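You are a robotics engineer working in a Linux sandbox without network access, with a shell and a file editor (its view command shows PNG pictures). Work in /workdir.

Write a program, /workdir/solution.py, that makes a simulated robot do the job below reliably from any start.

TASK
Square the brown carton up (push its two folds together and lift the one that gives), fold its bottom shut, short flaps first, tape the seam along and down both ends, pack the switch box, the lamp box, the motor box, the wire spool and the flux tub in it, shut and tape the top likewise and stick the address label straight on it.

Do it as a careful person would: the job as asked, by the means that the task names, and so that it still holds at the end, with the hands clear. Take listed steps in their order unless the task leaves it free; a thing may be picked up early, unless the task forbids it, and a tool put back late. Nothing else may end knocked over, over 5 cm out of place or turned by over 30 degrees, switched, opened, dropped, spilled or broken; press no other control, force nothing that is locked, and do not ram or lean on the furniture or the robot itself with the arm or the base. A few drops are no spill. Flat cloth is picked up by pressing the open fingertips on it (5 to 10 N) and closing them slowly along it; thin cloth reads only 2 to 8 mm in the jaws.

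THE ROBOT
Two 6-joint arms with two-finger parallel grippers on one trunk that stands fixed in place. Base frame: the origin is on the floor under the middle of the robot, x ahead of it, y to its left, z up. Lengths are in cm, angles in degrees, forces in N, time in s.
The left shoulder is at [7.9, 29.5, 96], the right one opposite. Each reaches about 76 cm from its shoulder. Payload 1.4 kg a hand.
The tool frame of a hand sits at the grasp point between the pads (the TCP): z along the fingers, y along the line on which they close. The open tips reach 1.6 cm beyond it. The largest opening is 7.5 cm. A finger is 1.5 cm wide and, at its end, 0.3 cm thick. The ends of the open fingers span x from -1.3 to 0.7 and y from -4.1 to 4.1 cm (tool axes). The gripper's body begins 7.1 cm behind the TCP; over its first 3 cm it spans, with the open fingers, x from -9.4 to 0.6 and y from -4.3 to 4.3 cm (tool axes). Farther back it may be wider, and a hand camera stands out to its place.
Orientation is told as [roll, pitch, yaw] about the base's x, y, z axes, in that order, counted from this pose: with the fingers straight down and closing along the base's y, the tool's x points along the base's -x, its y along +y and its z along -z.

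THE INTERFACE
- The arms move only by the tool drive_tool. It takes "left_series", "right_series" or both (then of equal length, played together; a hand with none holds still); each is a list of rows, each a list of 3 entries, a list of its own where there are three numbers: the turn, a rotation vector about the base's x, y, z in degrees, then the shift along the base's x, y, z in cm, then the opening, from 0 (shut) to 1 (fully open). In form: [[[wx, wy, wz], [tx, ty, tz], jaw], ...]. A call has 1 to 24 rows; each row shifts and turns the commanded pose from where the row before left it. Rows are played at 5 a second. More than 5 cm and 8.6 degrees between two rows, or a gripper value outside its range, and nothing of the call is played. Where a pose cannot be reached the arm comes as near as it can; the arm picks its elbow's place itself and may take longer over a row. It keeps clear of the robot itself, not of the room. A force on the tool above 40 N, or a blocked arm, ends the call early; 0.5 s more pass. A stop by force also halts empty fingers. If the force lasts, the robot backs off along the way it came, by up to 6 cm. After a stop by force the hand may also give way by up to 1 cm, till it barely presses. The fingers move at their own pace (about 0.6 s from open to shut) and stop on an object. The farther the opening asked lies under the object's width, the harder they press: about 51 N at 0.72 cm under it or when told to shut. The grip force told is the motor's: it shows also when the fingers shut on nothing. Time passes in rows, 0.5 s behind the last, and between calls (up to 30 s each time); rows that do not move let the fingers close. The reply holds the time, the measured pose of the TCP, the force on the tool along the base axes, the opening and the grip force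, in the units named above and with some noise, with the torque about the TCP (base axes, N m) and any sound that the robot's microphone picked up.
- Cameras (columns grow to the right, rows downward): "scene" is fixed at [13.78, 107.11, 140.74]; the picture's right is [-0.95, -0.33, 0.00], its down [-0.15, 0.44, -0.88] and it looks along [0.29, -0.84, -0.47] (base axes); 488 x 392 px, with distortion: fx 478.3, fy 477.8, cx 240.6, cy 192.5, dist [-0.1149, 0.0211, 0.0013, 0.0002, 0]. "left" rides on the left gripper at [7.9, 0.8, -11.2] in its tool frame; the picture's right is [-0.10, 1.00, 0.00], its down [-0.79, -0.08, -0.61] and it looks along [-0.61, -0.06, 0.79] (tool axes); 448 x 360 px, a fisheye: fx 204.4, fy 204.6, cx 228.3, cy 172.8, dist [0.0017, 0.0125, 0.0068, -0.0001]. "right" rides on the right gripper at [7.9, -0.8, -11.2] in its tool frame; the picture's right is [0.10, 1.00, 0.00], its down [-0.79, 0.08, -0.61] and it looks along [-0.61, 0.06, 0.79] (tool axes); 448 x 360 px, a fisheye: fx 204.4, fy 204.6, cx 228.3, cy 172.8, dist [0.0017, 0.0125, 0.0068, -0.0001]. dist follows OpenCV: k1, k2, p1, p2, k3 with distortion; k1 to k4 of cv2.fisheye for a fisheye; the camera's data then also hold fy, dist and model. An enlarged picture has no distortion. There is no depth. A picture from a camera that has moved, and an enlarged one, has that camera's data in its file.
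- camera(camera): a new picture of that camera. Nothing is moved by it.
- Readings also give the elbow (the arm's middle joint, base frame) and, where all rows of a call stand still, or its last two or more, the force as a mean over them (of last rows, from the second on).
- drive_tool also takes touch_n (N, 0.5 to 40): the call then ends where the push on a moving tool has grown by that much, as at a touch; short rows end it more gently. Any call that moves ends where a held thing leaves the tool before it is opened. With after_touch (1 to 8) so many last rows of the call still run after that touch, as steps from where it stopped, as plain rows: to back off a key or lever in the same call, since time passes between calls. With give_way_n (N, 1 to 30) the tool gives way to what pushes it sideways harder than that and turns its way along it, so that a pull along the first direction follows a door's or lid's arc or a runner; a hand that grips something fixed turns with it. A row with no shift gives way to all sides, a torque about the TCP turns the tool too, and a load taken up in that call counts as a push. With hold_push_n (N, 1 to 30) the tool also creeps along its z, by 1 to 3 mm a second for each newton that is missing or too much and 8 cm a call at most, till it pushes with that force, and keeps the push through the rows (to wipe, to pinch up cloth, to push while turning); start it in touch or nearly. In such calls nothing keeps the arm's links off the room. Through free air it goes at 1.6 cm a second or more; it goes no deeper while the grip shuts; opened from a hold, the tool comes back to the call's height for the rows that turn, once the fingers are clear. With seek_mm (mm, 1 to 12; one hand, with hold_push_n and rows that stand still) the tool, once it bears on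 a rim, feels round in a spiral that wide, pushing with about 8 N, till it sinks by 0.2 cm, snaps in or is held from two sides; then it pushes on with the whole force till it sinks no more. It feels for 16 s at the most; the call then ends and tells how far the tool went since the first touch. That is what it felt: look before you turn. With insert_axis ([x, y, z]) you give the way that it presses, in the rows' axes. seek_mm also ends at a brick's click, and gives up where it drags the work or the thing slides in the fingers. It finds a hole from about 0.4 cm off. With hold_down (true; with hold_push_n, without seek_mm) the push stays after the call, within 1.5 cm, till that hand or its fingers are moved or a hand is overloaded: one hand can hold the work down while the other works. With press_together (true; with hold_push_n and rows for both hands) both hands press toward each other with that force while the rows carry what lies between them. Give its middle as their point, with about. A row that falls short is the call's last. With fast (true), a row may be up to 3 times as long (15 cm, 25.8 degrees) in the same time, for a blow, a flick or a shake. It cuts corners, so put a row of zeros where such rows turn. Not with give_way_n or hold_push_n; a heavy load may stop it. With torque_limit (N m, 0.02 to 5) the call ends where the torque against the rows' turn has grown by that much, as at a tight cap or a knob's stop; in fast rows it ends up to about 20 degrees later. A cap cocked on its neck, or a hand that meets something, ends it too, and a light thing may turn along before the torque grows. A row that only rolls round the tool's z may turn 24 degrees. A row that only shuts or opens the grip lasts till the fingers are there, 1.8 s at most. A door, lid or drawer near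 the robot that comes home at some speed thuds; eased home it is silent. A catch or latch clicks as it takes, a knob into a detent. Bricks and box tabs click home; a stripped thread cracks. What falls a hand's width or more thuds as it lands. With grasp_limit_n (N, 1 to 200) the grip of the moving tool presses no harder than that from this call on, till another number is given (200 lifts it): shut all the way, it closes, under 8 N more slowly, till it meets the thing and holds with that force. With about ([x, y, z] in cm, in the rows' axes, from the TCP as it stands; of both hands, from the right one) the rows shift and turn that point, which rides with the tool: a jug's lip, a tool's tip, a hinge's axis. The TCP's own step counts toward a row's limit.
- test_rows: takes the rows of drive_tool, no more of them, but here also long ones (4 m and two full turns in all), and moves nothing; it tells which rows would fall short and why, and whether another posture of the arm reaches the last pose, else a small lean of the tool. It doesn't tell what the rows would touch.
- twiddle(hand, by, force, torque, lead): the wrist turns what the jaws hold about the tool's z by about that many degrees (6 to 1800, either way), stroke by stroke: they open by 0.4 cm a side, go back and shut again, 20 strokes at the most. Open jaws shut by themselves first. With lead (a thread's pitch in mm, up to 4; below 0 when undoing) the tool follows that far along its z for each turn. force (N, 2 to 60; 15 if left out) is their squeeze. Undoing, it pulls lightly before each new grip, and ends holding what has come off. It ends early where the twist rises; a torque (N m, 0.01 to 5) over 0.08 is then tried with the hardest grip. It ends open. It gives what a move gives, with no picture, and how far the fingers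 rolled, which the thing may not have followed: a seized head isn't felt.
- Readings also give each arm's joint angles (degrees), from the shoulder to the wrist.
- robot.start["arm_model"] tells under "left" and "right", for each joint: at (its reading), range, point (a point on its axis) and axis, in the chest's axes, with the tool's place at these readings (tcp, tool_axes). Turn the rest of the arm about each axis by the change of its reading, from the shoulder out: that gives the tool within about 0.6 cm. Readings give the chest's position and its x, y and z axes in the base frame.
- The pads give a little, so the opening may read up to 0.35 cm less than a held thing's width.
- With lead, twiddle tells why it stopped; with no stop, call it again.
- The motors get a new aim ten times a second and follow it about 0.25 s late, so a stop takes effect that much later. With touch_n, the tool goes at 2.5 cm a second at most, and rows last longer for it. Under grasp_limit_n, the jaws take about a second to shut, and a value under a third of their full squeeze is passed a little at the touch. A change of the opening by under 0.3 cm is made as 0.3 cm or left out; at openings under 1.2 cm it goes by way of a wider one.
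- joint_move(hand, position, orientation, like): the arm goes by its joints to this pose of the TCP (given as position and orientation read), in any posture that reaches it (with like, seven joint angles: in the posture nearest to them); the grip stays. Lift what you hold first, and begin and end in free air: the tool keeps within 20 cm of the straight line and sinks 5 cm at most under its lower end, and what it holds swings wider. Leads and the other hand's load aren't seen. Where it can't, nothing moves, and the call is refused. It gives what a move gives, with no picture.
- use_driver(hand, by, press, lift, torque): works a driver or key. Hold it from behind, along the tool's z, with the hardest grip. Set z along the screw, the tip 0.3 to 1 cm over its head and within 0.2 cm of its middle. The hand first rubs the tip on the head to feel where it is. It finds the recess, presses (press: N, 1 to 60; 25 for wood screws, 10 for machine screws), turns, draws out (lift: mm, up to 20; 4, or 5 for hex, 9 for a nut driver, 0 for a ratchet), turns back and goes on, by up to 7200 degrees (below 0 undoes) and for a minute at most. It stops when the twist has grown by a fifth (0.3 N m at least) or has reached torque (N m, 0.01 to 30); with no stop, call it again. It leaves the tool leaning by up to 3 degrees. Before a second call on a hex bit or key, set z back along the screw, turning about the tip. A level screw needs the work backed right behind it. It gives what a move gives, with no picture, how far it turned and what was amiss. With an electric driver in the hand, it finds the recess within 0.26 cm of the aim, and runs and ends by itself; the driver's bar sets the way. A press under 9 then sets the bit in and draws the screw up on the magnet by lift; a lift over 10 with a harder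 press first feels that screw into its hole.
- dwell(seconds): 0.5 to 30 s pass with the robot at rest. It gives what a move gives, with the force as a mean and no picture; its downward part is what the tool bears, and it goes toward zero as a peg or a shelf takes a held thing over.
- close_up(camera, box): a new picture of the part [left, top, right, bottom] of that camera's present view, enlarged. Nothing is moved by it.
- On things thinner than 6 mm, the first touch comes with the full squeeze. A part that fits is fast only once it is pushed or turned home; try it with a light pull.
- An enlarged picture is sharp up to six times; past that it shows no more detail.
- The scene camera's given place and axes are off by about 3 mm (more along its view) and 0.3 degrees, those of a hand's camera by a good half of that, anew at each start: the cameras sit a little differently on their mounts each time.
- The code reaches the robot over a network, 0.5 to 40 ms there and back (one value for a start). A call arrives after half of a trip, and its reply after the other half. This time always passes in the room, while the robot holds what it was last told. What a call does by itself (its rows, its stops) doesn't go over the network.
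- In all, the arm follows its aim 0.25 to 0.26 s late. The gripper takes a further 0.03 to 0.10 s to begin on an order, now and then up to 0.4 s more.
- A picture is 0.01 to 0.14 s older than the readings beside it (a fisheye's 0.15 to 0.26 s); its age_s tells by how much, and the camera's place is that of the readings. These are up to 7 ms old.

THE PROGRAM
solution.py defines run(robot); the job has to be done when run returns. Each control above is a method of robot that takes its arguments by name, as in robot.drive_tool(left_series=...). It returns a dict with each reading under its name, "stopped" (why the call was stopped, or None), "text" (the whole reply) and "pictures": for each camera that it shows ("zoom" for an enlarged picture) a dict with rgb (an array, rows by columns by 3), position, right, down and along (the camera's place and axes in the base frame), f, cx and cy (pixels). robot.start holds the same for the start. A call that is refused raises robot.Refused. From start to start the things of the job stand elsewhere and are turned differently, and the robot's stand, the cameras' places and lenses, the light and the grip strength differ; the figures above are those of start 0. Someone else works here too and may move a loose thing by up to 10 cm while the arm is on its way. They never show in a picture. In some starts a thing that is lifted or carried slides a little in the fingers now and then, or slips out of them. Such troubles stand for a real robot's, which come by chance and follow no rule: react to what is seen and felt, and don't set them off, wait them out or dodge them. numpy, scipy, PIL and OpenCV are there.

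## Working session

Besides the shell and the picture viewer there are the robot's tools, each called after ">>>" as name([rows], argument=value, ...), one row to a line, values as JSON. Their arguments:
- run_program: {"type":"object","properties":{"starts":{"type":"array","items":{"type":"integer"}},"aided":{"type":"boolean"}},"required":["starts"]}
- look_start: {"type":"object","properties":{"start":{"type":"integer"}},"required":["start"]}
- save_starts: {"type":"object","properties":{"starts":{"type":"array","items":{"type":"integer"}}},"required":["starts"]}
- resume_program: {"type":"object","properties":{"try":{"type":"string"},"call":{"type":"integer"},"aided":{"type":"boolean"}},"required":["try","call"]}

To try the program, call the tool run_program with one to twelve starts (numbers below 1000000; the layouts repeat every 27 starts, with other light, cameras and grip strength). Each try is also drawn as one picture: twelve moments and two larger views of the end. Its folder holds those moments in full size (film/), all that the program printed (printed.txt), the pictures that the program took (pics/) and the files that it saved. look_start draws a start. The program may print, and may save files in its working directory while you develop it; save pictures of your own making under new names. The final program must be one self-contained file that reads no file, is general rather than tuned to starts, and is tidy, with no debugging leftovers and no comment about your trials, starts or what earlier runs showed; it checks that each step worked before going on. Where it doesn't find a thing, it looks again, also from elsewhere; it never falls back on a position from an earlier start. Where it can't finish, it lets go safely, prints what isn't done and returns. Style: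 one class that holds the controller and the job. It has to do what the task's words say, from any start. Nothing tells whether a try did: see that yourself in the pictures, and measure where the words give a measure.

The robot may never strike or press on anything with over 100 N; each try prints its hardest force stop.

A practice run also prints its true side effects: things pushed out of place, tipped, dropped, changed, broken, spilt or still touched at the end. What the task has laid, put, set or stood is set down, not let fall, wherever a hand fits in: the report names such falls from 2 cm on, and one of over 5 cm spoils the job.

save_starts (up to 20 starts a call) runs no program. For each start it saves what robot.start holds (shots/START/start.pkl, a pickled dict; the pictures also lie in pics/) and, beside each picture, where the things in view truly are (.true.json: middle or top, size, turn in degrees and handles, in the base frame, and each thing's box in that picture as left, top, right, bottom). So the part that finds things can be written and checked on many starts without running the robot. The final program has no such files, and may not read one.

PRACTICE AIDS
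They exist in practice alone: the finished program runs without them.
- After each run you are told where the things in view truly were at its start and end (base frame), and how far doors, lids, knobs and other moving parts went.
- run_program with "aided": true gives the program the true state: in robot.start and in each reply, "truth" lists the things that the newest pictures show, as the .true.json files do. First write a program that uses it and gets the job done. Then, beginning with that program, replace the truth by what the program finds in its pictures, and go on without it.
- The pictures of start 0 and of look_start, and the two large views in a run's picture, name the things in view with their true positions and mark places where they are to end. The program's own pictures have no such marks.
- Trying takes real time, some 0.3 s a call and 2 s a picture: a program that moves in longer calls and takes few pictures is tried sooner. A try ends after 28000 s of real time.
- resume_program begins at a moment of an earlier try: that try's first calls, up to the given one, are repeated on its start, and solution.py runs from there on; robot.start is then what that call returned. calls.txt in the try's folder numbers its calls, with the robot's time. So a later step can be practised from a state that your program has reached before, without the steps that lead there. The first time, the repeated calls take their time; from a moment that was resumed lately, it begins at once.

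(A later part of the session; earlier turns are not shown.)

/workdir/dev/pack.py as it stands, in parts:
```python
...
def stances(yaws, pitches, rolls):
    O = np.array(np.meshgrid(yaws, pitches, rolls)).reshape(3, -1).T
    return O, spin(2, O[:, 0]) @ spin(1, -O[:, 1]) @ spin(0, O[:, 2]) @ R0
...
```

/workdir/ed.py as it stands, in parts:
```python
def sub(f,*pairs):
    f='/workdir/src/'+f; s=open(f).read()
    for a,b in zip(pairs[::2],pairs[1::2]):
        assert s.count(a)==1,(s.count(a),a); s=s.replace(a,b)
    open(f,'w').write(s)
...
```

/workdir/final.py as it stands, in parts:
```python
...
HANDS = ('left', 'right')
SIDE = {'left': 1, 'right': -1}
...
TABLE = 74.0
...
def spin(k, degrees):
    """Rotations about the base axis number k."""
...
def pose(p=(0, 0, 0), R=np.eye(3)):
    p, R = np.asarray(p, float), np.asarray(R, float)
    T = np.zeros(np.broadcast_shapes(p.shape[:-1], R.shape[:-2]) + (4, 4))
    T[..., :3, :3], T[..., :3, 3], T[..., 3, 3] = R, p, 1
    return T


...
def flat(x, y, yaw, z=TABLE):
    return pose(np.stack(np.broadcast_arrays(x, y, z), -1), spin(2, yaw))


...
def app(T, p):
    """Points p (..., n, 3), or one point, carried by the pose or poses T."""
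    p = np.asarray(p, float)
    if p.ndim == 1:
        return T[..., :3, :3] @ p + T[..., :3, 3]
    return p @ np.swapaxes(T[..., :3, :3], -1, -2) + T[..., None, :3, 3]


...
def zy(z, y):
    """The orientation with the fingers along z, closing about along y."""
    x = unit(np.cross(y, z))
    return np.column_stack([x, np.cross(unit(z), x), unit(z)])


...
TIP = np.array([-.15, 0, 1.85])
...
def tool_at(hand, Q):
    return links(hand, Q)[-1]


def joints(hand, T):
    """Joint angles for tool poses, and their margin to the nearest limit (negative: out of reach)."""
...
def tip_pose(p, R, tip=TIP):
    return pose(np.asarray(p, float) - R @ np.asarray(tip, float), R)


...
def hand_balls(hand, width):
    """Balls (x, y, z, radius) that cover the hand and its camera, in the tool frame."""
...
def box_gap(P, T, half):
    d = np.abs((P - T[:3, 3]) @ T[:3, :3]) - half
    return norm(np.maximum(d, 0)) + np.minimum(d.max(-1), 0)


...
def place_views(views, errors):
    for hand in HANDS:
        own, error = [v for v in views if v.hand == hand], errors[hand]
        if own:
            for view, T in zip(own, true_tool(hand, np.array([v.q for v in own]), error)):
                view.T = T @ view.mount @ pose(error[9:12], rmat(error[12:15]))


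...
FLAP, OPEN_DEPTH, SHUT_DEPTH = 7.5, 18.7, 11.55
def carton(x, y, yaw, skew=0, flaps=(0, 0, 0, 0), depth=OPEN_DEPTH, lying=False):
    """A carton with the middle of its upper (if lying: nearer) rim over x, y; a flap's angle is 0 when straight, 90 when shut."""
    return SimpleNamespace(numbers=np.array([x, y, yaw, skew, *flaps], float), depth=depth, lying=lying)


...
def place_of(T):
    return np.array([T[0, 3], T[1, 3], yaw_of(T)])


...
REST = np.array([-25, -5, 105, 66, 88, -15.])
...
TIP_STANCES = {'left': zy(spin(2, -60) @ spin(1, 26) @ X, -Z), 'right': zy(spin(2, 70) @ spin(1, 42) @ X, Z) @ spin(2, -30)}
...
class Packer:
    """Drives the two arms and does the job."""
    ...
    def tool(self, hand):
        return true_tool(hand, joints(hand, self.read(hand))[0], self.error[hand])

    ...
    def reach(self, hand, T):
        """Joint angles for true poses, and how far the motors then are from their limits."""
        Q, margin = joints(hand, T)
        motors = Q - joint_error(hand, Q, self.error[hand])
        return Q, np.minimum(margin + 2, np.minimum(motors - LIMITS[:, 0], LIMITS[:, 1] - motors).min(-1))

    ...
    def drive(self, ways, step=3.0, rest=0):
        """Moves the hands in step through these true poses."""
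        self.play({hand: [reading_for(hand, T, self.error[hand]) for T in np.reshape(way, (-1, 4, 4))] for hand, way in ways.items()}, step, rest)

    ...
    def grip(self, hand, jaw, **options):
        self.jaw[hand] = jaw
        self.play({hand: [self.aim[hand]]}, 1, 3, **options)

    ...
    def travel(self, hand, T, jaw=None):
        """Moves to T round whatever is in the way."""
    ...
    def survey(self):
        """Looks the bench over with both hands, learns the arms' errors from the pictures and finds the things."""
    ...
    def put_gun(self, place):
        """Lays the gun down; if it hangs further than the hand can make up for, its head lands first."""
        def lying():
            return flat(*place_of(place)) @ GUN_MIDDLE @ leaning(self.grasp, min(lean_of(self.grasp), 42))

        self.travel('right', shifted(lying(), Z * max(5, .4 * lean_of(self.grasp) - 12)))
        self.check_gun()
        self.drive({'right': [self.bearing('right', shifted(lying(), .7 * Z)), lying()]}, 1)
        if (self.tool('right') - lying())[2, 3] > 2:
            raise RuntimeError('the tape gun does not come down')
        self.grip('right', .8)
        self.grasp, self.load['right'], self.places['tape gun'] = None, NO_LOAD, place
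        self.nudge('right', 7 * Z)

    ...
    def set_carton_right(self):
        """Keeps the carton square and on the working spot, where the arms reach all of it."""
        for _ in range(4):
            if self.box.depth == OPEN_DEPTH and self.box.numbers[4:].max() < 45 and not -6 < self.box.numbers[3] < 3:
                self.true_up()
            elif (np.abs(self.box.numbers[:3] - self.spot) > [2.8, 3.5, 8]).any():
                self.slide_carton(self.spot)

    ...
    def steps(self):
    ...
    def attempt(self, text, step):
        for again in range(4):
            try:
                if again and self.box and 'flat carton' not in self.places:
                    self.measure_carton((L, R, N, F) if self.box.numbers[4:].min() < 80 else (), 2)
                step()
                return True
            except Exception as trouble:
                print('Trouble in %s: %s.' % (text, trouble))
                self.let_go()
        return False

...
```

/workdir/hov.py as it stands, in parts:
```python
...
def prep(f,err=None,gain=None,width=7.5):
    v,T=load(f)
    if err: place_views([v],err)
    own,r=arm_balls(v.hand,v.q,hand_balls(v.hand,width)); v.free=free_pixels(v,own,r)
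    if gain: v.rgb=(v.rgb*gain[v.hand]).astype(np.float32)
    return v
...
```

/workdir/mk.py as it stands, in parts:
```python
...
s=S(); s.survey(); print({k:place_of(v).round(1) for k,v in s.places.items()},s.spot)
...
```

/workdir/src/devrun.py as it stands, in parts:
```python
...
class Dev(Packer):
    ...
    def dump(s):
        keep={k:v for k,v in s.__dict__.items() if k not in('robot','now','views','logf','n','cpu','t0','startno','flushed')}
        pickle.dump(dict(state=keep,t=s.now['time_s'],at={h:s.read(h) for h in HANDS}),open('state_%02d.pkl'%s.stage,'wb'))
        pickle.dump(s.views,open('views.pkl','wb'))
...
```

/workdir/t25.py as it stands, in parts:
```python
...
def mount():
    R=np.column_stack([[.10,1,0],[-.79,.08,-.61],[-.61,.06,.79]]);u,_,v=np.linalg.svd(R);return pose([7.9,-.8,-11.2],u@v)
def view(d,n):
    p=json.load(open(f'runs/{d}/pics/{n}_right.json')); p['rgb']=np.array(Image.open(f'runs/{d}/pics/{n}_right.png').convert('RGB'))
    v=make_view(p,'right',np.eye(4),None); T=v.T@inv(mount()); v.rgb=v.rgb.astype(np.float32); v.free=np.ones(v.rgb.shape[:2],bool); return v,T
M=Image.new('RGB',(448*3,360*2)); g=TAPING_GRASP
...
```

```bash
cd /workdir && export OMP_NUM_THREADS=1 OPENBLAS_NUM_THREADS=1; sed -i "s/v.free=np.ones(v.rgb.shape\[:2\],bool)/B=hand_balls('right',2.3); v.free=free_pixels(v,app(T,B[:,:3]),B[:,3])/" t25.py && python t25.py; cat src/devrun.py | head -70; sed -n '184,243p' final.py
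```

```text
561 False 5.0 [-4.5 -1.6 -0.6] tcp [ 35.9 -44.2  76.3] z [ 0.06 -0.12 -0.99] gun x [-0.05 -1.    0.03] (array([ -15.08946506,   27.24177366,  128.53007786,   19.27526539,
         95.82190879, -102.38776215]), np.float64(15.612237845809801))
565 40.0 40.0 [-4.5 -1.6 -0.6] tcp [ 35.8 -44.6  81.3] z [ 0.05 -0.14 -0.99] gun x [-0.01 -0.85 -0.53] (array([ -15.15822663,   18.77848112,  125.9433821 ,   30.27060641,
         97.24318027, -102.75081771]), np.float64(15.249182290394359))
572 False 40.0 [-4.5 -1.6 -0.6] tcp [ 35.8 -44.7  81.3] z [ 0.05 -0.15 -0.99] gun x [-0.   -0.85 -0.53] (array([ -15.23589924,   18.79558871,  125.96066294,   30.06223295,
         97.284063  , -102.89113423]), np.float64(15.108865774615865))
575 60.0 60.0 [-4.5 -1.6 -0.6] tcp [ 36.2 -43.9  81.7] z [ 0.05 -0.63 -0.77] gun x [ 0.   -0.93 -0.36] (array([-1.23325582e-03,  2.74210855e+01,  1.29566602e+02,  1.91410506e+01,
        1.29137172e+02, -8.74869484e+01]), np.float64(30.513051632291393))
622 False 60.0 [-4.5 -1.6 -0.6] tcp [ 35.8 -43.7  88.4] z [ 0.05 -0.67 -0.74] gun x [-0.   -0.95 -0.31] (array([  1.34453471,  16.86901639, 126.39918792,  34.20966382,
       131.99689347, -85.4941517 ]), np.float64(32.50584830349281))
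631 False 60.0 [-4.5 -1.6 -0.6] tcp [ 37.1 -44.8  80.4] z [ 0.08 -0.77 -0.63] gun x [ 0.   -0.99 -0.16] (array([  1.60616846,  36.83993518, 128.82947107,   9.29536017,
       140.74920637, -85.39854542]), np.float64(32.6014545821278))
[ 45.    2.5 -42. ] [ 49.   0. -35.] 33.1; [ 45.    2.5 -42. ] [ 50.   0. -35.] 29.2; [ 45.    2.5 -42. ] [ 48.  -3. -35.] 34.5; tip (array([  4.50227548,  83.05543471,  13.75      ,  98.17256146,
        26.98701406, -16.71132446]), np.float64(-10.37606668927583))
[ 45.    2.5 -45. ] [ 49.   0. -35.] 28.3; [ 45.    2.5 -45. ] [ 50.   0. -35.] 28.3; [ 45.    2.5 -45. ] [ 48.  -3. -35.] 28.3; tip (array([  5.23618167,  83.43763547,  13.75      , 101.98519704,
        27.65293296, -21.43216569]), np.float64(-17.371605118172425))
[ 44.   2. -42.] [ 49.   0. -35.] 33.1; [ 44.   2. -42.] [ 50.   0. -35.] 29.2; [ 44.   2. -42.] [ 48.  -3. -35.] 34.9; tip (array([  5.12663567,  82.87050824,  13.75      ,  97.16583044,
        26.83192039, -15.37498386]), np.float64(-9.16583044132976))
[[-148.  173.]
 [ -88.  118.]
 [   2.  175.]
 [ -88.   88.]
 [   2.  178.]
 [-118.  118.]]
import sys; sys.path.insert(0,'/workdir/src')
from lib import *
import lib, traceback
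DEV=dict(truth_carton=False, upto=99, hooks=None)
class Dev(Packer):
    def __init__(s,robot):
        Packer.__init__(s,robot); s.n=0; s.truth={}; s.fresh={}; s.views=[]; s.stage=0; s.cpu=time.process_time(); s.t0=time.time()
        s.startno=int(re.findall(r'start(\d+)',os.getcwd())[-1]); s.logf=open('log.txt','w'); s.quiet=False
        s.note_truth(robot.start)
        if s.now['time_s']>0:
            fs=sorted(glob.glob('/workdir/runs/*_start%d/state_*.pkl'%s.startno),key=os.path.getmtime)[::-1]; best=None
            for f in fs:
                d=pickle.load(open(f,'rb')); c=abs(d['t']-s.now['time_s'])+sum(norm((d['at'][h]-s.read(h))[:3,3]) for h in HANDS)
                if best is None or c<best[0]-1e-6: best=(c,f,d)
            s.log('resume',best[:2]); s.__dict__.update(best[2]['state'])
            if s.stage>2: s.places.pop('flat carton',0)
            if s.stage==1: s.share_out_bench(); s.log('  spots',s.flat_spot,s.spot,place_of(s.gun_spot))
    def log(s,*a): print('#%d t%.0f'%(s.n,s.now['time_s']),*a,file=s.logf,flush=True)
    def note_truth(s,r):
        if r.get('truth'): s.fresh={t['name']:t for t in r['truth']}; s.truth.update(s.fresh)
    def call(s,control,**kw):
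        s.flush(); r=Packer.call(s,control,**kw); s.n+=1; s.note_truth(r)
        s.rips=getattr(s,'rips','')[-30:]+('r' if 'rip' in s.sounds() else '.')
        extra=[l[:150] for l in r['text'].split('\n') if ('heard' in l.lower() and re.sub('rip|heard|[ ,:]','',l)) or 'out of reach' in l]
        if r['stopped'] or extra and 'snap' not in extra[0] or control=='joint_move': s.log('  !',sys._getframe(1).f_code.co_name,s.where(),r['stopped'],*extra)
        return r
    def flush(s):
        for d in DEBUG[getattr(s,'flushed',1):]:
            if d[0] in('tape','held label','carton','folds','down'): s.log('  dbg',*[np.round(x,2) if not isinstance(x,str) else x for x in d])
        s.flushed=len(DEBUG)
    def check_gun(s):
        g0=s.grasp; Packer.check_gun(s); D=s.grasp@inv(g0); g=s.fresh.get('blue tape gun'); G=s.tool('right')@inv(s.grasp)
        s.log('  seat',('/'+s.where()).split('/')[-2],'lean %.0f'%lean_of(s.grasp),s.grasp[:3,3].round(1),'true axis',(G[:3,:3].T@(g['centre']-G[:3,3])).round(1) if g else '')
    def in_carton(s,name):
        n=s.n; r=Packer.in_carton(s,name); t=s.truth.get(name)
        s.log('  in carton',name,r,s.n-n,'%.2f'%DEBUG[-1][1],np.round(DEBUG[-1][2],2),(app(inv(rim(s.box)),t['centre']).round(1),t['tilt']) if t else ''); return r
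    def let_go(s):
        s.log('TROUBLE',traceback.format_exc()[-420:].replace('\n',' | ')); Packer.let_go(s)
    def where(s):
        return '/'.join(f.name for f in traceback.extract_stack() if f.filename.endswith('g_job.py') and f.name not in('play','drive','call','<lambda>','swing'))
    def true_box(s):
        t={k.replace('brown carton','').strip():v for k,v in s.fresh.items() if k.startswith('brown carton')}
        w=[180-v['now'] if 'back' in k else v['now'] for k,v in t.items() if k.endswith('wall')]; th=np.radians(w[0] if w else getattr(s,'shear',90)); s.shear=np.degrees(th)
        v=np.array([np.cos(th),-np.sin(th),0])*7.5; mid={'front':-v+Y*.17,'back':v-Y*.17,'left':-X*10.67,'right':X*10.67}; A=[];B=[]
        for k,p in t.items():
            w=k.split()
            if k=='': A.append(mid['front']); B.append(p['centre'])
            elif k.endswith('wall'): A.append(mid[w[0]]); B.append(p['centre'])
            elif k.endswith('flap'): A.append(mid[w[0]]+Z*(5.6 if w[0] in('front','back') else 5.2)*(1 if w[1]=='top' else -1)); B.append(p['pivot'])
        if len(A)<3: return None
        A=np.array(A);B=np.array(B);Rr=Rotation.align_vectors(B-B.mean(0),A-A.mean(0))[0].as_matrix(); C=pose(B.mean(0)-Rr@A.mean(0),Rr)
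        S0=rim(s.box) if s.box else flat(0,0,-90)@turn(0,90); lying=abs(C[2,2])<.7; want=S0[:3,2] if s.box and s.box.lying==lying else Z if not lying else -S0[:3,1]
        e=np.sign(C[:3,2]@want); x=C[:3,0]*np.sign(C[:3,0]@S0[:3,0]); z=e*C[:3,2]; S=pose(C[:3,3]+5.6*z,np.column_stack([x,np.cross(z,x),z])); fl=[0]*4; sk=0
        for k,m in mid.items():
            l=app(inv(S)@C,m); i=(L if l[0]<0 else R) if k in('left','right') else (N if l[1]<0 else F); fl[i]=s.truth.get('brown carton %s %s flap'%(k,'top' if e>0 else 'bottom'),{}).get('now',0)
            if i==F: sk=np.degrees(np.arctan2(l[0],l[1]))
        b=carton(*S[:2,3],yaw_of(S),sk,fl,s.box.depth if s.box else OPEN_DEPTH,lying); b.tilt=norm(rvec(inv(rim(b))@S)); b.dz=S[2,3]-rim(b)[2,3]; return b
    def see(s,hand):
        v=Packer.see(s,hand)
        if s.stage:
            w=SimpleNamespace(**v.__dict__); w.rgb=np.clip(v.rgb/1.3,0,255).astype(np.uint8)
            s.views.append(dict(view=w,where=s.where(),stage=s.stage,n=s.n,truth=dict(s.fresh),box=pickle.loads(pickle.dumps(s.box)),true_box=s.true_box() if s.box else None,tool={h:s.tool(h) for h in HANDS},grasp=s.grasp,places=dict(s.places),width={h:s.width(h) for h in HANDS}))
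        return v
    def measure_carton(s,*a,**k):
        exp=s.box.numbers.copy(); r=Packer.measure_carton(s,*a,**k); b=s.true_box(); e='sc %.2f ev %.0f/%.0f'%DEBUG[-1][1:4]; s.flushed=len(DEBUG)
        if b is None: s.log('  carton',exp.round(1),'->',s.box.numbers.round(1),e); return r
        s.log('  carton',b.numbers.round().astype(int),'tilt %.0f dz %.1f'%(b.tilt,b.dz) if b.tilt>2.5 or abs(b.dz)>.4 else '','off',(s.box.numbers-b.numbers)[:4].round(1),(s.box.numbers-b.numbers)[4:].round().astype(int),e)
        if DEV['truth_carton']: s.box=b
        return r
    def find(s,name,hand):


def loaded(hand, T, *loads):
    """The aim at which the soft arm rests at T while it exerts these (force, point) loads."""
    q = joints(hand, T)[0]
    return tool_at(hand, q + np.degrees(sum(moments(hand, q, force, at) for force, at in loads) / STIFFNESS))


# ---------------------------------------------------------------- clearance

FINGER = np.array([(.2, 1.55, .3), (-.5, 1.55, .3), (.2, .6, .35), (-1.4, .6, .35), (.2, -.6, .45), (-1.2, -.6, .45), (-2.5, -.6, .45),
                   (0, -2, .65), (-1.8, -2, .65), (-3.4, -2, .65), (-.3, -3.6, .95), (-2.7, -3.6, .95), (-4.7, -3.6, .95),
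                   (-.5, -5.3, 1.2), (-3.3, -5.3, 1.2), (-6, -5.3, 1.2), (-9, -6.2, 1.2)])
ARM_RADII = np.array([3.6, 3.3, 3.6] + [3.3] * 5 + [4.8] + [3.6] * 4 + [4.5])
BODY = [(pose([1, 0, 83]), np.array([13.5, 48, 3])), (pose([-7, 0, 120]), np.array([3, 3, 40]))]
BENCH = (pose([70, 0, TABLE - 4]), np.array([52, 100, 4]))


def hand_balls(hand, width):
    """Balls (x, y, z, radius) that cover the hand and its camera, in the tool frame."""
    x, z, r = FINGER.T
    fingers = [np.c_[x, s * (width / 2 + .8 * r), z, r] for s in (-1, 1)]
    palm = [(x, y, -7.5, 1.35) for x in (-8.3, -5.7, -3.1, -.6) for y in (-3.15, 0, 3.15)]
    motor = [(-4.4, 0, z, 3) for z in (-10.5, -13.5, -16.6)]
    camera = [(x, .5 * SIDE[hand], -12, .8) for x in (.5, 2.3, 4.1, 5.9)] + [(8.6, .8 * SIDE[hand], -12, 1.8)]
    return np.vstack(fingers + [palm, motor, camera])


def arm_balls(hand, Q, balls):
    """Centres and radii of the balls that cover the hand and the arm."""
    shoulder, elbow, pitch, wrist, last, T = links(hand, Q)
    arm = [wrist - 4.6 * last[..., 0], (pitch + wrist) / 2]
    arm += [pitch + (elbow - pitch) * s for s in np.linspace(0, 1, 7)] + [elbow + (shoulder - elbow) * s for s in np.linspace(.2, 1, 5)]
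    return np.concatenate([app(T, balls[:, :3]), np.stack(arm, -2)], -2), np.r_[balls[:, 3], ARM_RADII]


def box_gap(P, T, half):
    d = np.abs((P - T[:3, 3]) @ T[:3, :3]) - half
    return norm(np.maximum(d, 0)) + np.minimum(d.max(-1), 0)


def ball_gap(P, r, O, ro):
    squares = (P * P).sum(-1)[..., None] + (O * O).sum(-1)[..., None, :] - 2 * P @ np.swapaxes(O, -1, -2)
    return (np.sqrt(np.maximum(squares, 0)) - r[:, None] - ro).min((-1, -2))


def clearance(hand, Q, balls, boxes, other=None):
    """The least gap between the arm at these joint angles and boxes, its own upper arm and the other arm."""
    P, r = arm_balls(hand, Q, balls)
    n = len(balls)
    gap = ball_gap(P[..., :n, :], r[:n], P[..., -5:, :], r[-5:]) + 1
    for T, half in boxes:
        gap = np.minimum(gap, (box_gap(P, T, half) - r).min(-1))
    if other is not None:
        gap = np.minimum(gap, ball_gap(P, r, *other) - 1)
    return gap


# ---------------------------------------------------------------- pictures
```

View /workdir/m.png

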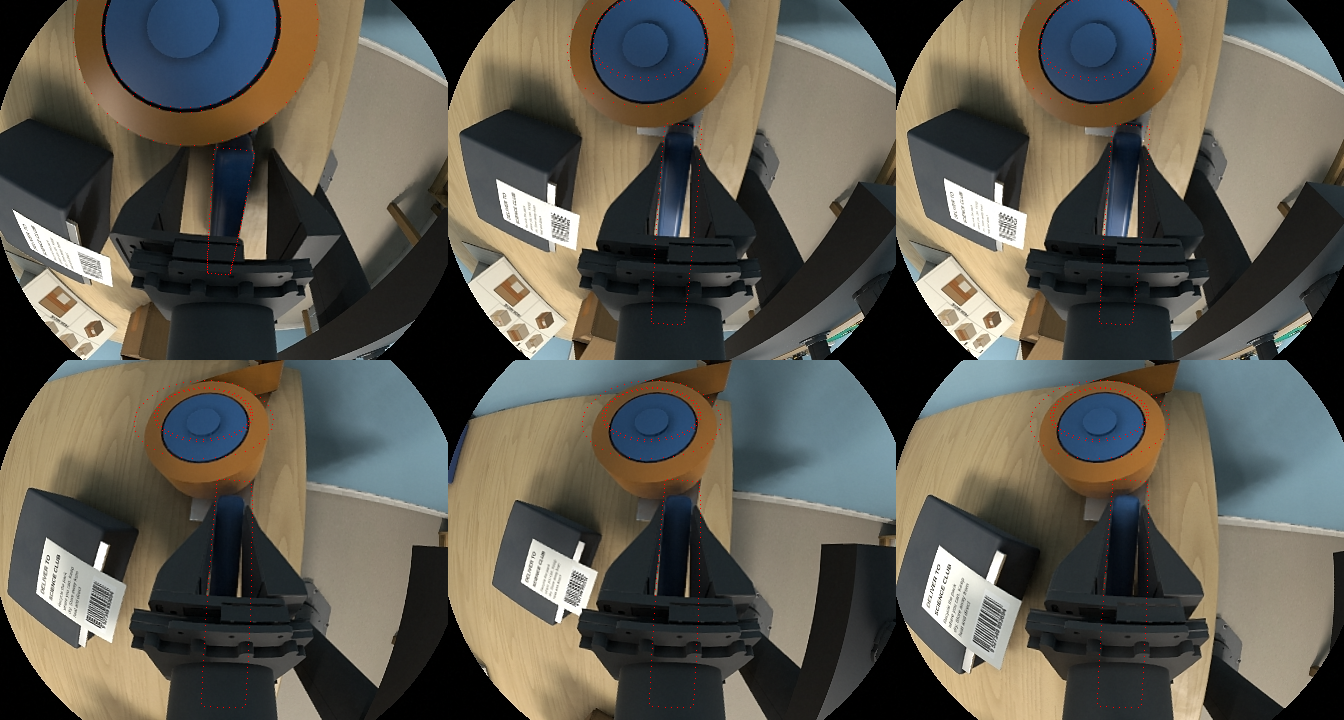

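```bash
cd /workdir && export OMP_NUM_THREADS=1 OPENBLAS_NUM_THREADS=1; cat > t26.py <<'E'
from final import *
def poses(n,hand,R):
    G=flat(*n); st=G[:3,:3]@R
    def tilted(a): return G@pose([0,7.85-17.2*min(a/48,1),0],spin(0,-a))
    def pin(a,gap,f):
        K=tilted(a); out=K[:3,1]*SIDE[hand]; p=app(K,[0,0,13.3] if hand=='left' else [0,-15.7,16.7])+out*(.3+gap); return tip_pose(p,st)
    W=[pin(0,2.5,0)]+[pin(a,0,0) for a in np.linspace(0,54,7)]
    if hand=='left':
        for a in (60,72,84,90):
            back=np.interp(a,[54,84,90],[4.5,2,-1.5]); p=app(tilted(a),OPEN_DEPTH*Z)+back*st[:,2]-Z*(.8+.25*back); W.append(tip_pose(np.maximum(p,[-99,-99,TABLE+1.6]),st))
    return np.array(W)
for n in ([45,2.5,-42],[43,0,-35],[45,0,-35],[47,0,-35],[47,3.5,-43],[50,3.5,-43],[47,-3.5,-43],[41,3.5,-43],[50,3.5,-27],[41,-3.5,-27],[47,3,-35],[45,0,-40]):
    print(n,'left',joints('left',poses(n,'left',TIP_STANCES['left']))[1].round().astype(int),'right',joints('right',poses(n,'right',TIP_STANCES['right']))[1].min().round())
    print('     az',[int(joints('left',poses(n,'left',spin(2,b)@TIP_STANCES['left']))[1].min()) for b in (4,8,12,16,20)],'el',[int(joints('left',poses(n,'left',zy(spin(2,-60)@spin(1,26+b)@X,-Z)))[1].min()) for b in (-8,-4,4,8)])
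E
python t26.py; grep -n "SIDE_HOLDS =\|END_HOLD =\|grasp_limit_n\|set_carton_right" final.py; grep -n "edge = \|self.edge" final.py; grep -h "spots" runs/1[012]*/log.txt | awk '{print $3,$4,$5,$6,$7,$8,$9,$10,$11,$12,$13}' | sed 's/.*\] \[\([^]]*\)\] \[.*/\1/' | sort | uniq -c | sort -rn | head -20; cat ed.py; cat build.py
```

```text
[45, 2.5, -42] left [-10  -6   1   5  10  15  20  20   8   2  -3  -8] right 37.0
     az [-3, 5, 14, 22, 25] el [-16, -12, -9, -8]
[43, 0, -35] left [17 24 24 25 25 26 26 26 26 25 24 21] right 33.0
     az [24, 25, 26, 28, 30] el [16, 17, 17, 16]
[45, 0, -35] left [ 9 16 20 23 25 25 26 26 24 19 16 12] right 37.0
     az [17, 25, 26, 28, 30] el [8, 9, 8, 8]
[47, 0, -35] left [ 1  8 12 15 19 23 26 26 16 11  8  4] right 41.0
     az [9, 18, 26, 28, 30] el [0, 1, 0, 0]
[47, 3.5, -43] left [-21 -13 -10  -6  -3   4   9   9  -3  -9 -14 -19] right 42.0
     az [-13, -5, 2, 11, 19] el [-26, -23, -19, -18]
[50, 3.5, -43] left [-33 -26 -22 -18 -13  -8  -3  -4 -15 -22 -26 -31] right 47.0
     az [-25, -17, -9, 0, 7] el [-38, -35, -31, -30]
[47, -3.5, -43] left [-18 -11  -7  -4   0   5  10   9  -2  -8 -11 -15] right 35.0
     az [-9, -1, 7, 15, 23] el [-20, -18, -17, -17]
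[41, 3.5, -43] left [-4 10 15 19 24 24 24 24 22 15 11  5] right 32.0
     az [10, 18, 24, 24, 25] el [-20, -11, 0, 3]
[50, 3.5, -27] left [ 7 14 17 21 24 26 27 27 21 16 13 10] right 55.0
     az [15, 24, 27, 29, 32] el [8, 7, 6, 5]
[41, -3.5, -27] left [27 28 29 30 31 32 33 33 31 30 28 27] right 32.0
     az [28, 30, 33, 36, 39] el [19, 22, 30, 34]
[47, 3, -35] left [-1  6 10 14 18 22 25 25 15 10  6  2] right 43.0
     az [6, 15, 23, 26, 28] el [-4, -2, -1, 0]
[45, 0, -40] left [-4  4  7 11 15 20 25 25 13  7  4 -1] right 35.0
     az [4, 13, 21, 26, 27] el [-6, -4, -3, -2]
878:END_HOLD = spin(1, -35) @ DOWN
879:SIDE_HOLDS = spin(2, np.arange(0, 17, 4)) @ zx([.22, -.6, -.77], [.26, -.72, .64])
1289:            self.grip('right', 0, grasp_limit_n=200)
1441:        self.grip('left', 0, grasp_limit_n=200)
1457:            self.grip(hand, 0, grasp_limit_n=30)
1489:    def set_carton_right(self):
1520:            self.set_carton_right()
1544:            self.set_carton_right()
1561:            self.set_carton_right()
1594:            self.set_carton_right()
1648:            self.set_carton_right()
1731:            self.grip('left', 0, grasp_limit_n=20)
1765:        self.set_carton_right()
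1789:        self.set_carton_right()
1793:            self.set_carton_right()
1799:        self.grip('right', 0, grasp_limit_n=200)
975:        self.box = self.grasp = self.spot = self.flat_spot = self.gun_home = self.gun_spot = self.edge = None
1242:        self.edge, end = bench_edges(views)
1252:        self.fixed.append(block(self.edge, 120, beyond_tray, 120, TABLE, TABLE + 9))
1261:        for blocks, best, yaw in ((flat_room, (45.5, 0), -90), (standing_room, (max(43, self.edge + 11.5), 0), WORK_YAW)):
1268:        T = flat(*grid(np.arange(self.edge, 60, 1.5), np.arange(-75, -15, 1.5), np.arange(-120, 61, 7.5)).T)
1270:        footing = app(T, [[-3, -3, 0], [-3, 3, 0], [11, -5, 0], [8, 4, 0]])[..., 0].min(-1) - self.edge
     17  43. 0. -35.
      1 spots [ 45.5 5. -90. ] [ 44.3 0. -35. ]
      1 spots [ 45.5 0. -90. ] [ 44.3 0. -35. ]
      1 spots [ 45.5 -4. -90. ] [ 44.3 0. -35. ]
      1 spots [ 45.5 -3. -90. ] [ 44.3 0. -35. ]
      1  42. 0. -35.
      1  42. -3. -35.
def sub(f,*pairs):
    f='/workdir/src/'+f; s=open(f).read()
    for a,b in zip(pairs[::2],pairs[1::2]):
        assert s.count(a)==1,(s.count(a),a); s=s.replace(a,b)
    open(f,'w').write(s)
def cut(f,start,end,new):
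    f='/workdir/src/'+f; s=open(f).read(); assert s.count(start)==1,(s.count(start),start); i=s.index(start); j=s.index(end,i+1) if end else len(s); open(f,'w').write(s[:i]+new+s[j:])
import glob,re
s=''.join(open(f).read() for f in sorted(glob.glob('/workdir/src/[a-g]_*.py')))
s=re.sub(r'(?m)^ *if DEBUG:.*\n','',s)
assert 'DEBUG' not in s
open('/workdir/final.py','w').write(s)
print(len(s.split('\n')),'lines')
```

```bash
cd /workdir && export OMP_NUM_THREADS=1 OPENBLAS_NUM_THREADS=1; cp final.py final_v136.py; cp -r src src_bak14; python - <<'E'
from ed import *
sub('g_job.py','''        if (self.tool('right') - lying())[2, 3] > 2:
            raise RuntimeError('the tape gun does not come down')
        self.grip('right', .8)
''','''        if (self.tool('right') - lying())[2, 3] > 1.2:
            # Under a light grip, the gun turns back in the fingers till its handle is down too.
            self.grip('right', 0, grasp_limit_n=4)
            self.drive({'right': lying()}, 1, 6)
        self.grip('right', .8, grasp_limit_n=200)
''',
'''(np.abs(self.box.numbers[:3] - self.spot) > [2.8, 3.5, 8]).any()''','''(np.abs(self.box.numbers[:3] - self.spot) / [2.8, 3.5, 8]).max() > self.slack''',
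'''        for again in range(4):
            try:
''','''        """Tries a step several times, in the end with the carton nearer to its working spot."""
        for again, self.slack in enumerate((1, 1, .5, .5, .5)):
            try:
''',
'''        for hand in HANDS:
            self.travel(hand, pin(hand, 0, 2.5, 0), 0)
''','''        choices = spin(2, np.arange(0, 13, 4)) @ stances['left']
        margins = self.reach('left', tip_pose(app(pin('left', 0, 2.5, 0), TIP), choices))[1]
        stances['left'] = choices[np.argmax(np.minimum(margins, 4))]
        for hand in HANDS:
            self.travel(hand, pin(hand, 0, 2.5, 0), 0)
''')
E
grep -n "self.held = self.lost_at" src/*.py; grep -l "st40520" *.py src/*.py; cat hov.py | head -40; sed -n 70,120p src/devrun.py; cat >> t26.py <<'E'
box=carton(45,2.5,-42,flaps=(90,)*4)
for b in (0,4,8,12,16):
    T=poses([45,2.5,-42],'left',spin(2,b)@TIP_STANCES['left']); B=hand_balls('left',0); out=[]
    G=flat(45,2.5,-42)
    for k,a in enumerate([0]+list(np.linspace(0,54,7))+[60,72,84,90]):
        K=G@pose([0,7.85-17.2*min(a/48,1),0],spin(0,-a))@pose([0,-7.85,box.depth/2]); BB=B[B[:,2]<-1]
        out.append((box_gap(app(T[k],BB[:,:3]),K,np.array([10.85,7.85,box.depth/2]))-BB[:,3]).min().round(1))
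    print(b,*out)
E
python t26.py | tail -5; sed -n '1223,1255p;1786,1800p' final.py
```

```text
src/g_job.py:133:        self.held = self.lost_at = self.label_grasp = None
mk.py
import sys; sys.path.insert(0,'/workdir/src')
from devrun import *
import glob,json
from PIL import Image
V0,_=balanced(0); MOUNT={v.hand:v.mount for v in V0}
def load(f):
    j=json.load(open(f)); h=f.split('_')[-1][:-5]; j['rgb']=np.array(Image.open(f[:-5]+'.png').convert('RGB'))
    u,_,v=np.linalg.svd(np.column_stack([j['right'],j['down'],j['along']])); T=pose(j['position'],u@v)@inv(MOUNT[h])
    w=make_view(j,h,T,joints(h,T)[0]); return w,T
def prep(f,err=None,gain=None,width=7.5):
    v,T=load(f)
    if err: place_views([v],err)
    own,r=arm_balls(v.hand,v.q,hand_balls(v.hand,width)); v.free=free_pixels(v,own,r)
    if gain: v.rgb=(v.rgb*gain[v.hand]).astype(np.float32)
    return v
def calib(d):
    F=[f for f in sorted(glob.glob(d+'/pics/*.json')) if not f.split('/')[-1].startswith('000')]
    n=len(SURVEY)-1; views=[prep(f) for f in F[:2*n]]
    err,m=calibrate(views); gain={}
    for h in HANDS:
        plan=plan_view([v for v in views if v.hand==h],(35,80,-60,60),TABLE,1); gain[h]=WOOD/np.median(plan.rgb[plan.free>0],0)
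    return err,gain,F
if __name__=='__main__':
    d='runs/125_start16479'; err,gain,F=calib(d); last=flat(54.5,35.5,-87,TABLE+.4)
    for n in [458,460,462,464,466,468,471,474,476,494,497]:
        v=prep(d+'/pics/%d_left.json'%n,err,gain,5.4)
        for r in (norm(THINGS['switch box'].lines[:,:2]).max()+3,):
            T=locate([v],'switch box',area_round(last,r),TABLE+.4); print(n,None if T is None else np.round([*T[:3,3],yaw_of(T)],2))
    def find(s,name,hand):
        n=s.n; T=Packer.find(s,name,hand)
        try: E=inv(true_pose(s.truth,name))@T; e='off %s %.1f'%(E[:3,3].round(1),wrap(yaw_of(E),180))
        except KeyError: e=''
        s.log('  found',name,place_of(T).round(1),e,'%.2f'%DEBUG[-1][1]); return T
    def plan_peel(s):
        r=Packer.plan_peel(s); s.log('  peel',r[1:]); return r
    def still_there(s,name,hand):
        k=len(DEBUG); r=Packer.still_there(s,name,hand)
        if not r: s.log('  NOT still there',name,DEBUG[k:k+1])
        return r
    def travel(s,hand,T,jaw=None):
        t=time.process_time()
        try: return Packer.travel(s,hand,T,jaw)
        except RuntimeError:
            q,m=s.reach(hand,T); s.log('  travel failed',hand,T[:3,3],q.round(),'margin %.0f'%m,'gaps',clearance(hand,np.array([s.posture(hand),q]),s.balls(hand),s.room(),s.arm(OTHER[hand]))); raise
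        finally:
            if time.process_time()-t>3: s.log('  slow travel',s.where(),'%.0fs'%(time.process_time()-t))
    def drive(s,ways,*a,**k):
        for h,w in ways.items():
            q,m=s.reach(h,np.reshape(w,(-1,4,4)))
            if m.min()<0: s.log('  beyond reach',h,s.where(),'%.0f'%m.min(),q[m.argmin()].round())
        r=Packer.drive(s,ways,*a,**k)
        if DEV['hooks']: DEV['hooks'](s,ways)
        return r
    def roll(s,S,way):
        s.rips=''; r=Packer.roll(s,S,way); b=s.true_box(); g=s.fresh.get('blue tape gun')
        s.log('  roll',way[-1],s.rips,s.sounds(),r.round(1),'box',(b.numbers-s.box.numbers)[:3].round(1) if b else '','gun off',(S[:3,:3].T@(g['centre']-(s.tool('right')@inv(s.grasp))[:3,3])).round(1) if g else ''); return r
    def dump(s):
        keep={k:v for k,v in s.__dict__.items() if k not in('robot','now','views','logf','n','cpu','t0','startno','flushed')}
        pickle.dump(dict(state=keep,t=s.now['time_s'],at={h:s.read(h) for h in HANDS}),open('state_%02d.pkl'%s.stage,'wb'))
        pickle.dump(s.views,open('views.pkl','wb'))
    def go(s):
        steps=s.steps(); text=''
        try:
            while s.stage<min(len(steps),DEV['upto']):
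                text,step=steps[s.stage]; s.log('==',s.stage,text,'real %.0f cpu %.0f'%(time.time()-s.t0,time.process_time()-s.cpu))
                if not s.attempt(text,step): raise RuntimeError('gave up')
                s.stage+=1; s.flush()
                if s.stage==1: s.log('  spots',s.flat_spot,s.spot,place_of(s.gun_spot),'edge',s.edge)
                s.dump()
            s.log('== done','real %.0f cpu %.0f'%(time.time()-s.t0,time.process_time()-s.cpu)); print('done')
        except Exception as e:
            s.log('FAILED',text,traceback.format_exc()[-700:]); print('FAILED',s.stage,repr(e)[:100]); pickle.dump(s.views,open('views.pkl','wb'))

def trace(*names):
    def hook(s,ways):
        w=s.where()
        if not any(n in w for n in names): return
        c=s.fresh.get('brown carton',{}); a=[180-v['now'] if 'back' in k else v['now'] for k,v in s.fresh.items() if k.endswith('wall')]
        s.log('   ',w.split('/')[-1],'wall %.0f'%(a[0] if a else -1),(s.true_box() or s.box).numbers.round(0) if s.box else np.round(c.get('centre',[]),1),*['%s %s lag %s F %s'%(h[0],s.tip(h).round(1),(s.tip(h)-app(np.reshape(ways[h],(-1,4,4))[-1],TIP)).round(1),np.round(s.now[h+'_contact_force'])) for h in ways])
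0 4.9 2.4 2.0 1.6 1.1 0.6 0.0 -0.8 0.1 0.2 0.7 3.2
4 4.7 2.2 1.9 1.5 1.0 0.5 -0.1 -0.9 0.1 0.1 0.6 3.1
8 4.6 2.1 1.7 1.3 0.9 0.4 -0.2 -1.0 0.0 0.1 0.6 2.9
12 4.5 2.0 1.6 1.2 0.7 0.2 -0.4 -1.1 0.0 0.1 0.5 2.7
16 4.3 1.8 1.4 1.0 0.6 0.1 -0.5 -1.2 -0.0 0.1 0.4 2.4
    def survey(self):
        """Looks the bench over with both hands, learns the arms' errors from the pictures and finds the things."""
        views = []
        for hand in HANDS:
            self.swing(hand, [self.posture(hand), SURVEY[0]])
        for hand in HANDS:
            for a, b in zip(SURVEY, SURVEY[1:]):
                self.swing(hand, [a, b])
                views.append(self.see(hand))
            self.swing(hand, [SURVEY[-1], SURVEY[0] if hand == 'left' else REST])
        self.error, matched = calibrate(views)
        if matched < 300:
            raise RuntimeError('the pictures of the bench do not agree')
        for hand in HANDS:
            own = [view for view in views if view.hand == hand]
            plan = plan_view(own, (35, 80, -60, 60), TABLE, 1)
            self.gain[hand] = WOOD / np.median(plan.rgb[plan.free > 0], 0)
            for view in own:
                view.rgb = (view.rgb * self.gain[hand]).astype(np.float32)
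        self.edge, end = bench_edges(views)
        self.fixed = [block(-50, 150, end - 20, end, 0, 200)]
        areas = {'board': (50, 95, -45, 55), 'tray': (18, 80, 5, 70), 'flat carton': (15, 80, -35, 50), 'tape gun': (18, 78, -55, 10), 'label': (25, 80, -70, -10)}
        for name in [*areas, *SLOTS]:
            area, floor = (areas[name], TABLE) if name in areas else (area_round(self.places['tray'], 24), TABLE + .4)
            T = locate(views, [THINGS[name]], area, floor)[0]
            self.places[name] = flat(np.mean(area[:2]), np.mean(area[2:]), 0, floor) if T is None else T
            if T is None:
                self.find(name, 'left' if self.places[name][1, 3] > 0 else 'right')
        beyond_tray = self.places['tray'][1, 3] + 19
        self.fixed.append(block(self.edge, 120, beyond_tray, 120, TABLE, TABLE + 9))
        self.gun_home = self.places['tape gun']
        self.share_out_bench()


    def peel_label(self):
        """Peels the label off its feeder by its free end; the carton is first turned to suit the fingers' slant."""
        self.set_carton_right()
        K, slant, pitch, twist = self.plan_peel()
        if slant < 5:
            self.spot[2] = -20 - slant
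            self.set_carton_right()
        self.retire('left')
        self.travel('right', K @ label_grasp(slant, pitch, twist, 4), .35)
        self.arrive('right', K @ label_grasp(slant, pitch, twist), 1)
        self.label_grasp = tip_pose(label_pinch(twist) * X, zy(spin(2, slant + 3) @ X, -Z))
        self.load['right'] = load_balls(inv(self.label_grasp), np.array([(x, 0, -.1 * x, 2.8) for x in (3, 6.5)]))
        self.grip('right', 0, grasp_limit_n=200)
        self.drive({'right': shifted(self.tool('right'), PEEL @ K[:3, :3].T)}, .7)
```

```bash
cd /workdir && export OMP_NUM_THREADS=1 OPENBLAS_NUM_THREADS=1; python - <<'E'
from ed import *
sub('g_job.py','''        for again, self.slack in enumerate((1, 1, .5, .5, .5)):
            try:
''','''        for again in range(5):
            self.slack = 1 if again < 2 else .5
            try:
''','''        self.held = self.lost_at = self.label_grasp = None
''','''        self.slack = 1
        self.held = self.lost_at = self.label_grasp = None
''')
E
python build.py; cat mk.py; cat > mk2.py <<'E'
from hov import *
d='runs/136_start'+sys.argv[1]
F=[f for f in sorted(glob.glob(d+'/pics/*.json')) if not f.split('/')[-1].startswith('000')]
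class P(Packer):
    def __init__(s):
        s.read=lambda h: tool_at(h,REST); Packer.__init__(s,SimpleNamespace(start={})); del s.read; s.k=0
    def swing(s,*a): pass
    def posture(s,h): return REST
    def see(s,h):
        v=prep(F[s.k],width=0); s.k+=1; s.mount[h]=v.mount; return v
p=P(); p.survey()
st={k:v for k,v in p.__dict__.items() if k in('error','gain','mount','edge','fixed','places','gun_home','gun_spot','spot','flat_spot')}
print(sys.argv[1],p.spot,place_of(p.gun_spot),list(p.places)); pickle.dump(st,open('st%s.pkl'%sys.argv[1],'wb'))
E
(python mk2.py 70203 & python mk2.py 75618; wait); python - <<'E'
from final import *
p=Packer.__new__(Packer); print(list(enumerate(t for t,_ in p.steps())))
E
sed -n '513,516p' runs/136_start70203/calls.txt; sed -n '394,398p' runs/136_start75618/calls.txt
```

```text
1954 lines
from hov import *
d='runs/131_start40520'; F=[f for f in sorted(glob.glob(d+'/pics/*.json')) if not f.split('/')[-1].startswith('000')]
class S(Packer):
    def __init__(s):
        r={}
        for h in HANDS: r[h+'_position']=[30,0,100]; r[h+'_orientation']=[0,0,0]
        Packer.__init__(s,SimpleNamespace(start=r)); s.F=iter(F); s.mount=MOUNT
    def swing(s,*a): pass
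    def see(s,h): return prep(next(s.F),width=0)
s=S(); s.survey(); print({k:place_of(v).round(1) for k,v in s.places.items()},s.spot)
for k in ('flat carton','flux tub','wire spool'): del s.places[k]
s.places['tape gun']=s.gun_spot
s.box=carton(42.65,.65,-34,2.6,(-39,-40,1,1),depth=SHUT_DEPTH)
pickle.dump({k:v for k,v in s.__dict__.items() if k in('error','gain','mount','places','fixed','box','spot','flat_spot','gun_home','gun_spot','edge')},open('st40520.pkl','wb'))
75618 [ 43.9   0.  -35. ] [ 41.4 -45.  -82.5] ['board', 'tray', 'flat carton', 'tape gun', 'label', 'flux tub', 'wire spool', 'switch box', 'motor box', 'lamp box']
70203 [ 43.   0. -35.] [ 35.1 -40.5 -82.5] ['board', 'tray', 'flat carton', 'tape gun', 'label', 'flux tub', 'wire spool', 'switch box', 'motor box', 'lamp box']
[(0, 'finding the things'), (1, 'clearing the gun away'), (2, 'squaring the carton'), (3, 'standing it bottom up'), (4, 'folding the short flaps of the bottom'), (5, 'folding the long flaps of the bottom'), (6, 'taping the bottom'), (7, 'tipping it over'), (8, 'standing it upright'), (9, 'opening its top'), (10, 'packing the flux tub'), (11, 'packing the wire spool'), (12, 'packing the switch box'), (13, 'packing the motor box'), (14, 'packing the lamp box'), (15, 'folding the short flaps of the top'), (16, 'folding the long flaps of the top'), (17, 'taping the top'), (18, 'sticking the label on'), (19, 'pressing it down'), (20, 'putting the gun back'), (21, 'taking the hands away')]
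513 1038.7 s drive_tool
514 1040.2 s drive_tool
515 1040.3 s camera
516 1041.7 s dwell
394 751.9 s camera
395 759.0 s drive_tool
396 759.0 s camera
397 760.2 s dwell
398 760.9 s joint_move
```

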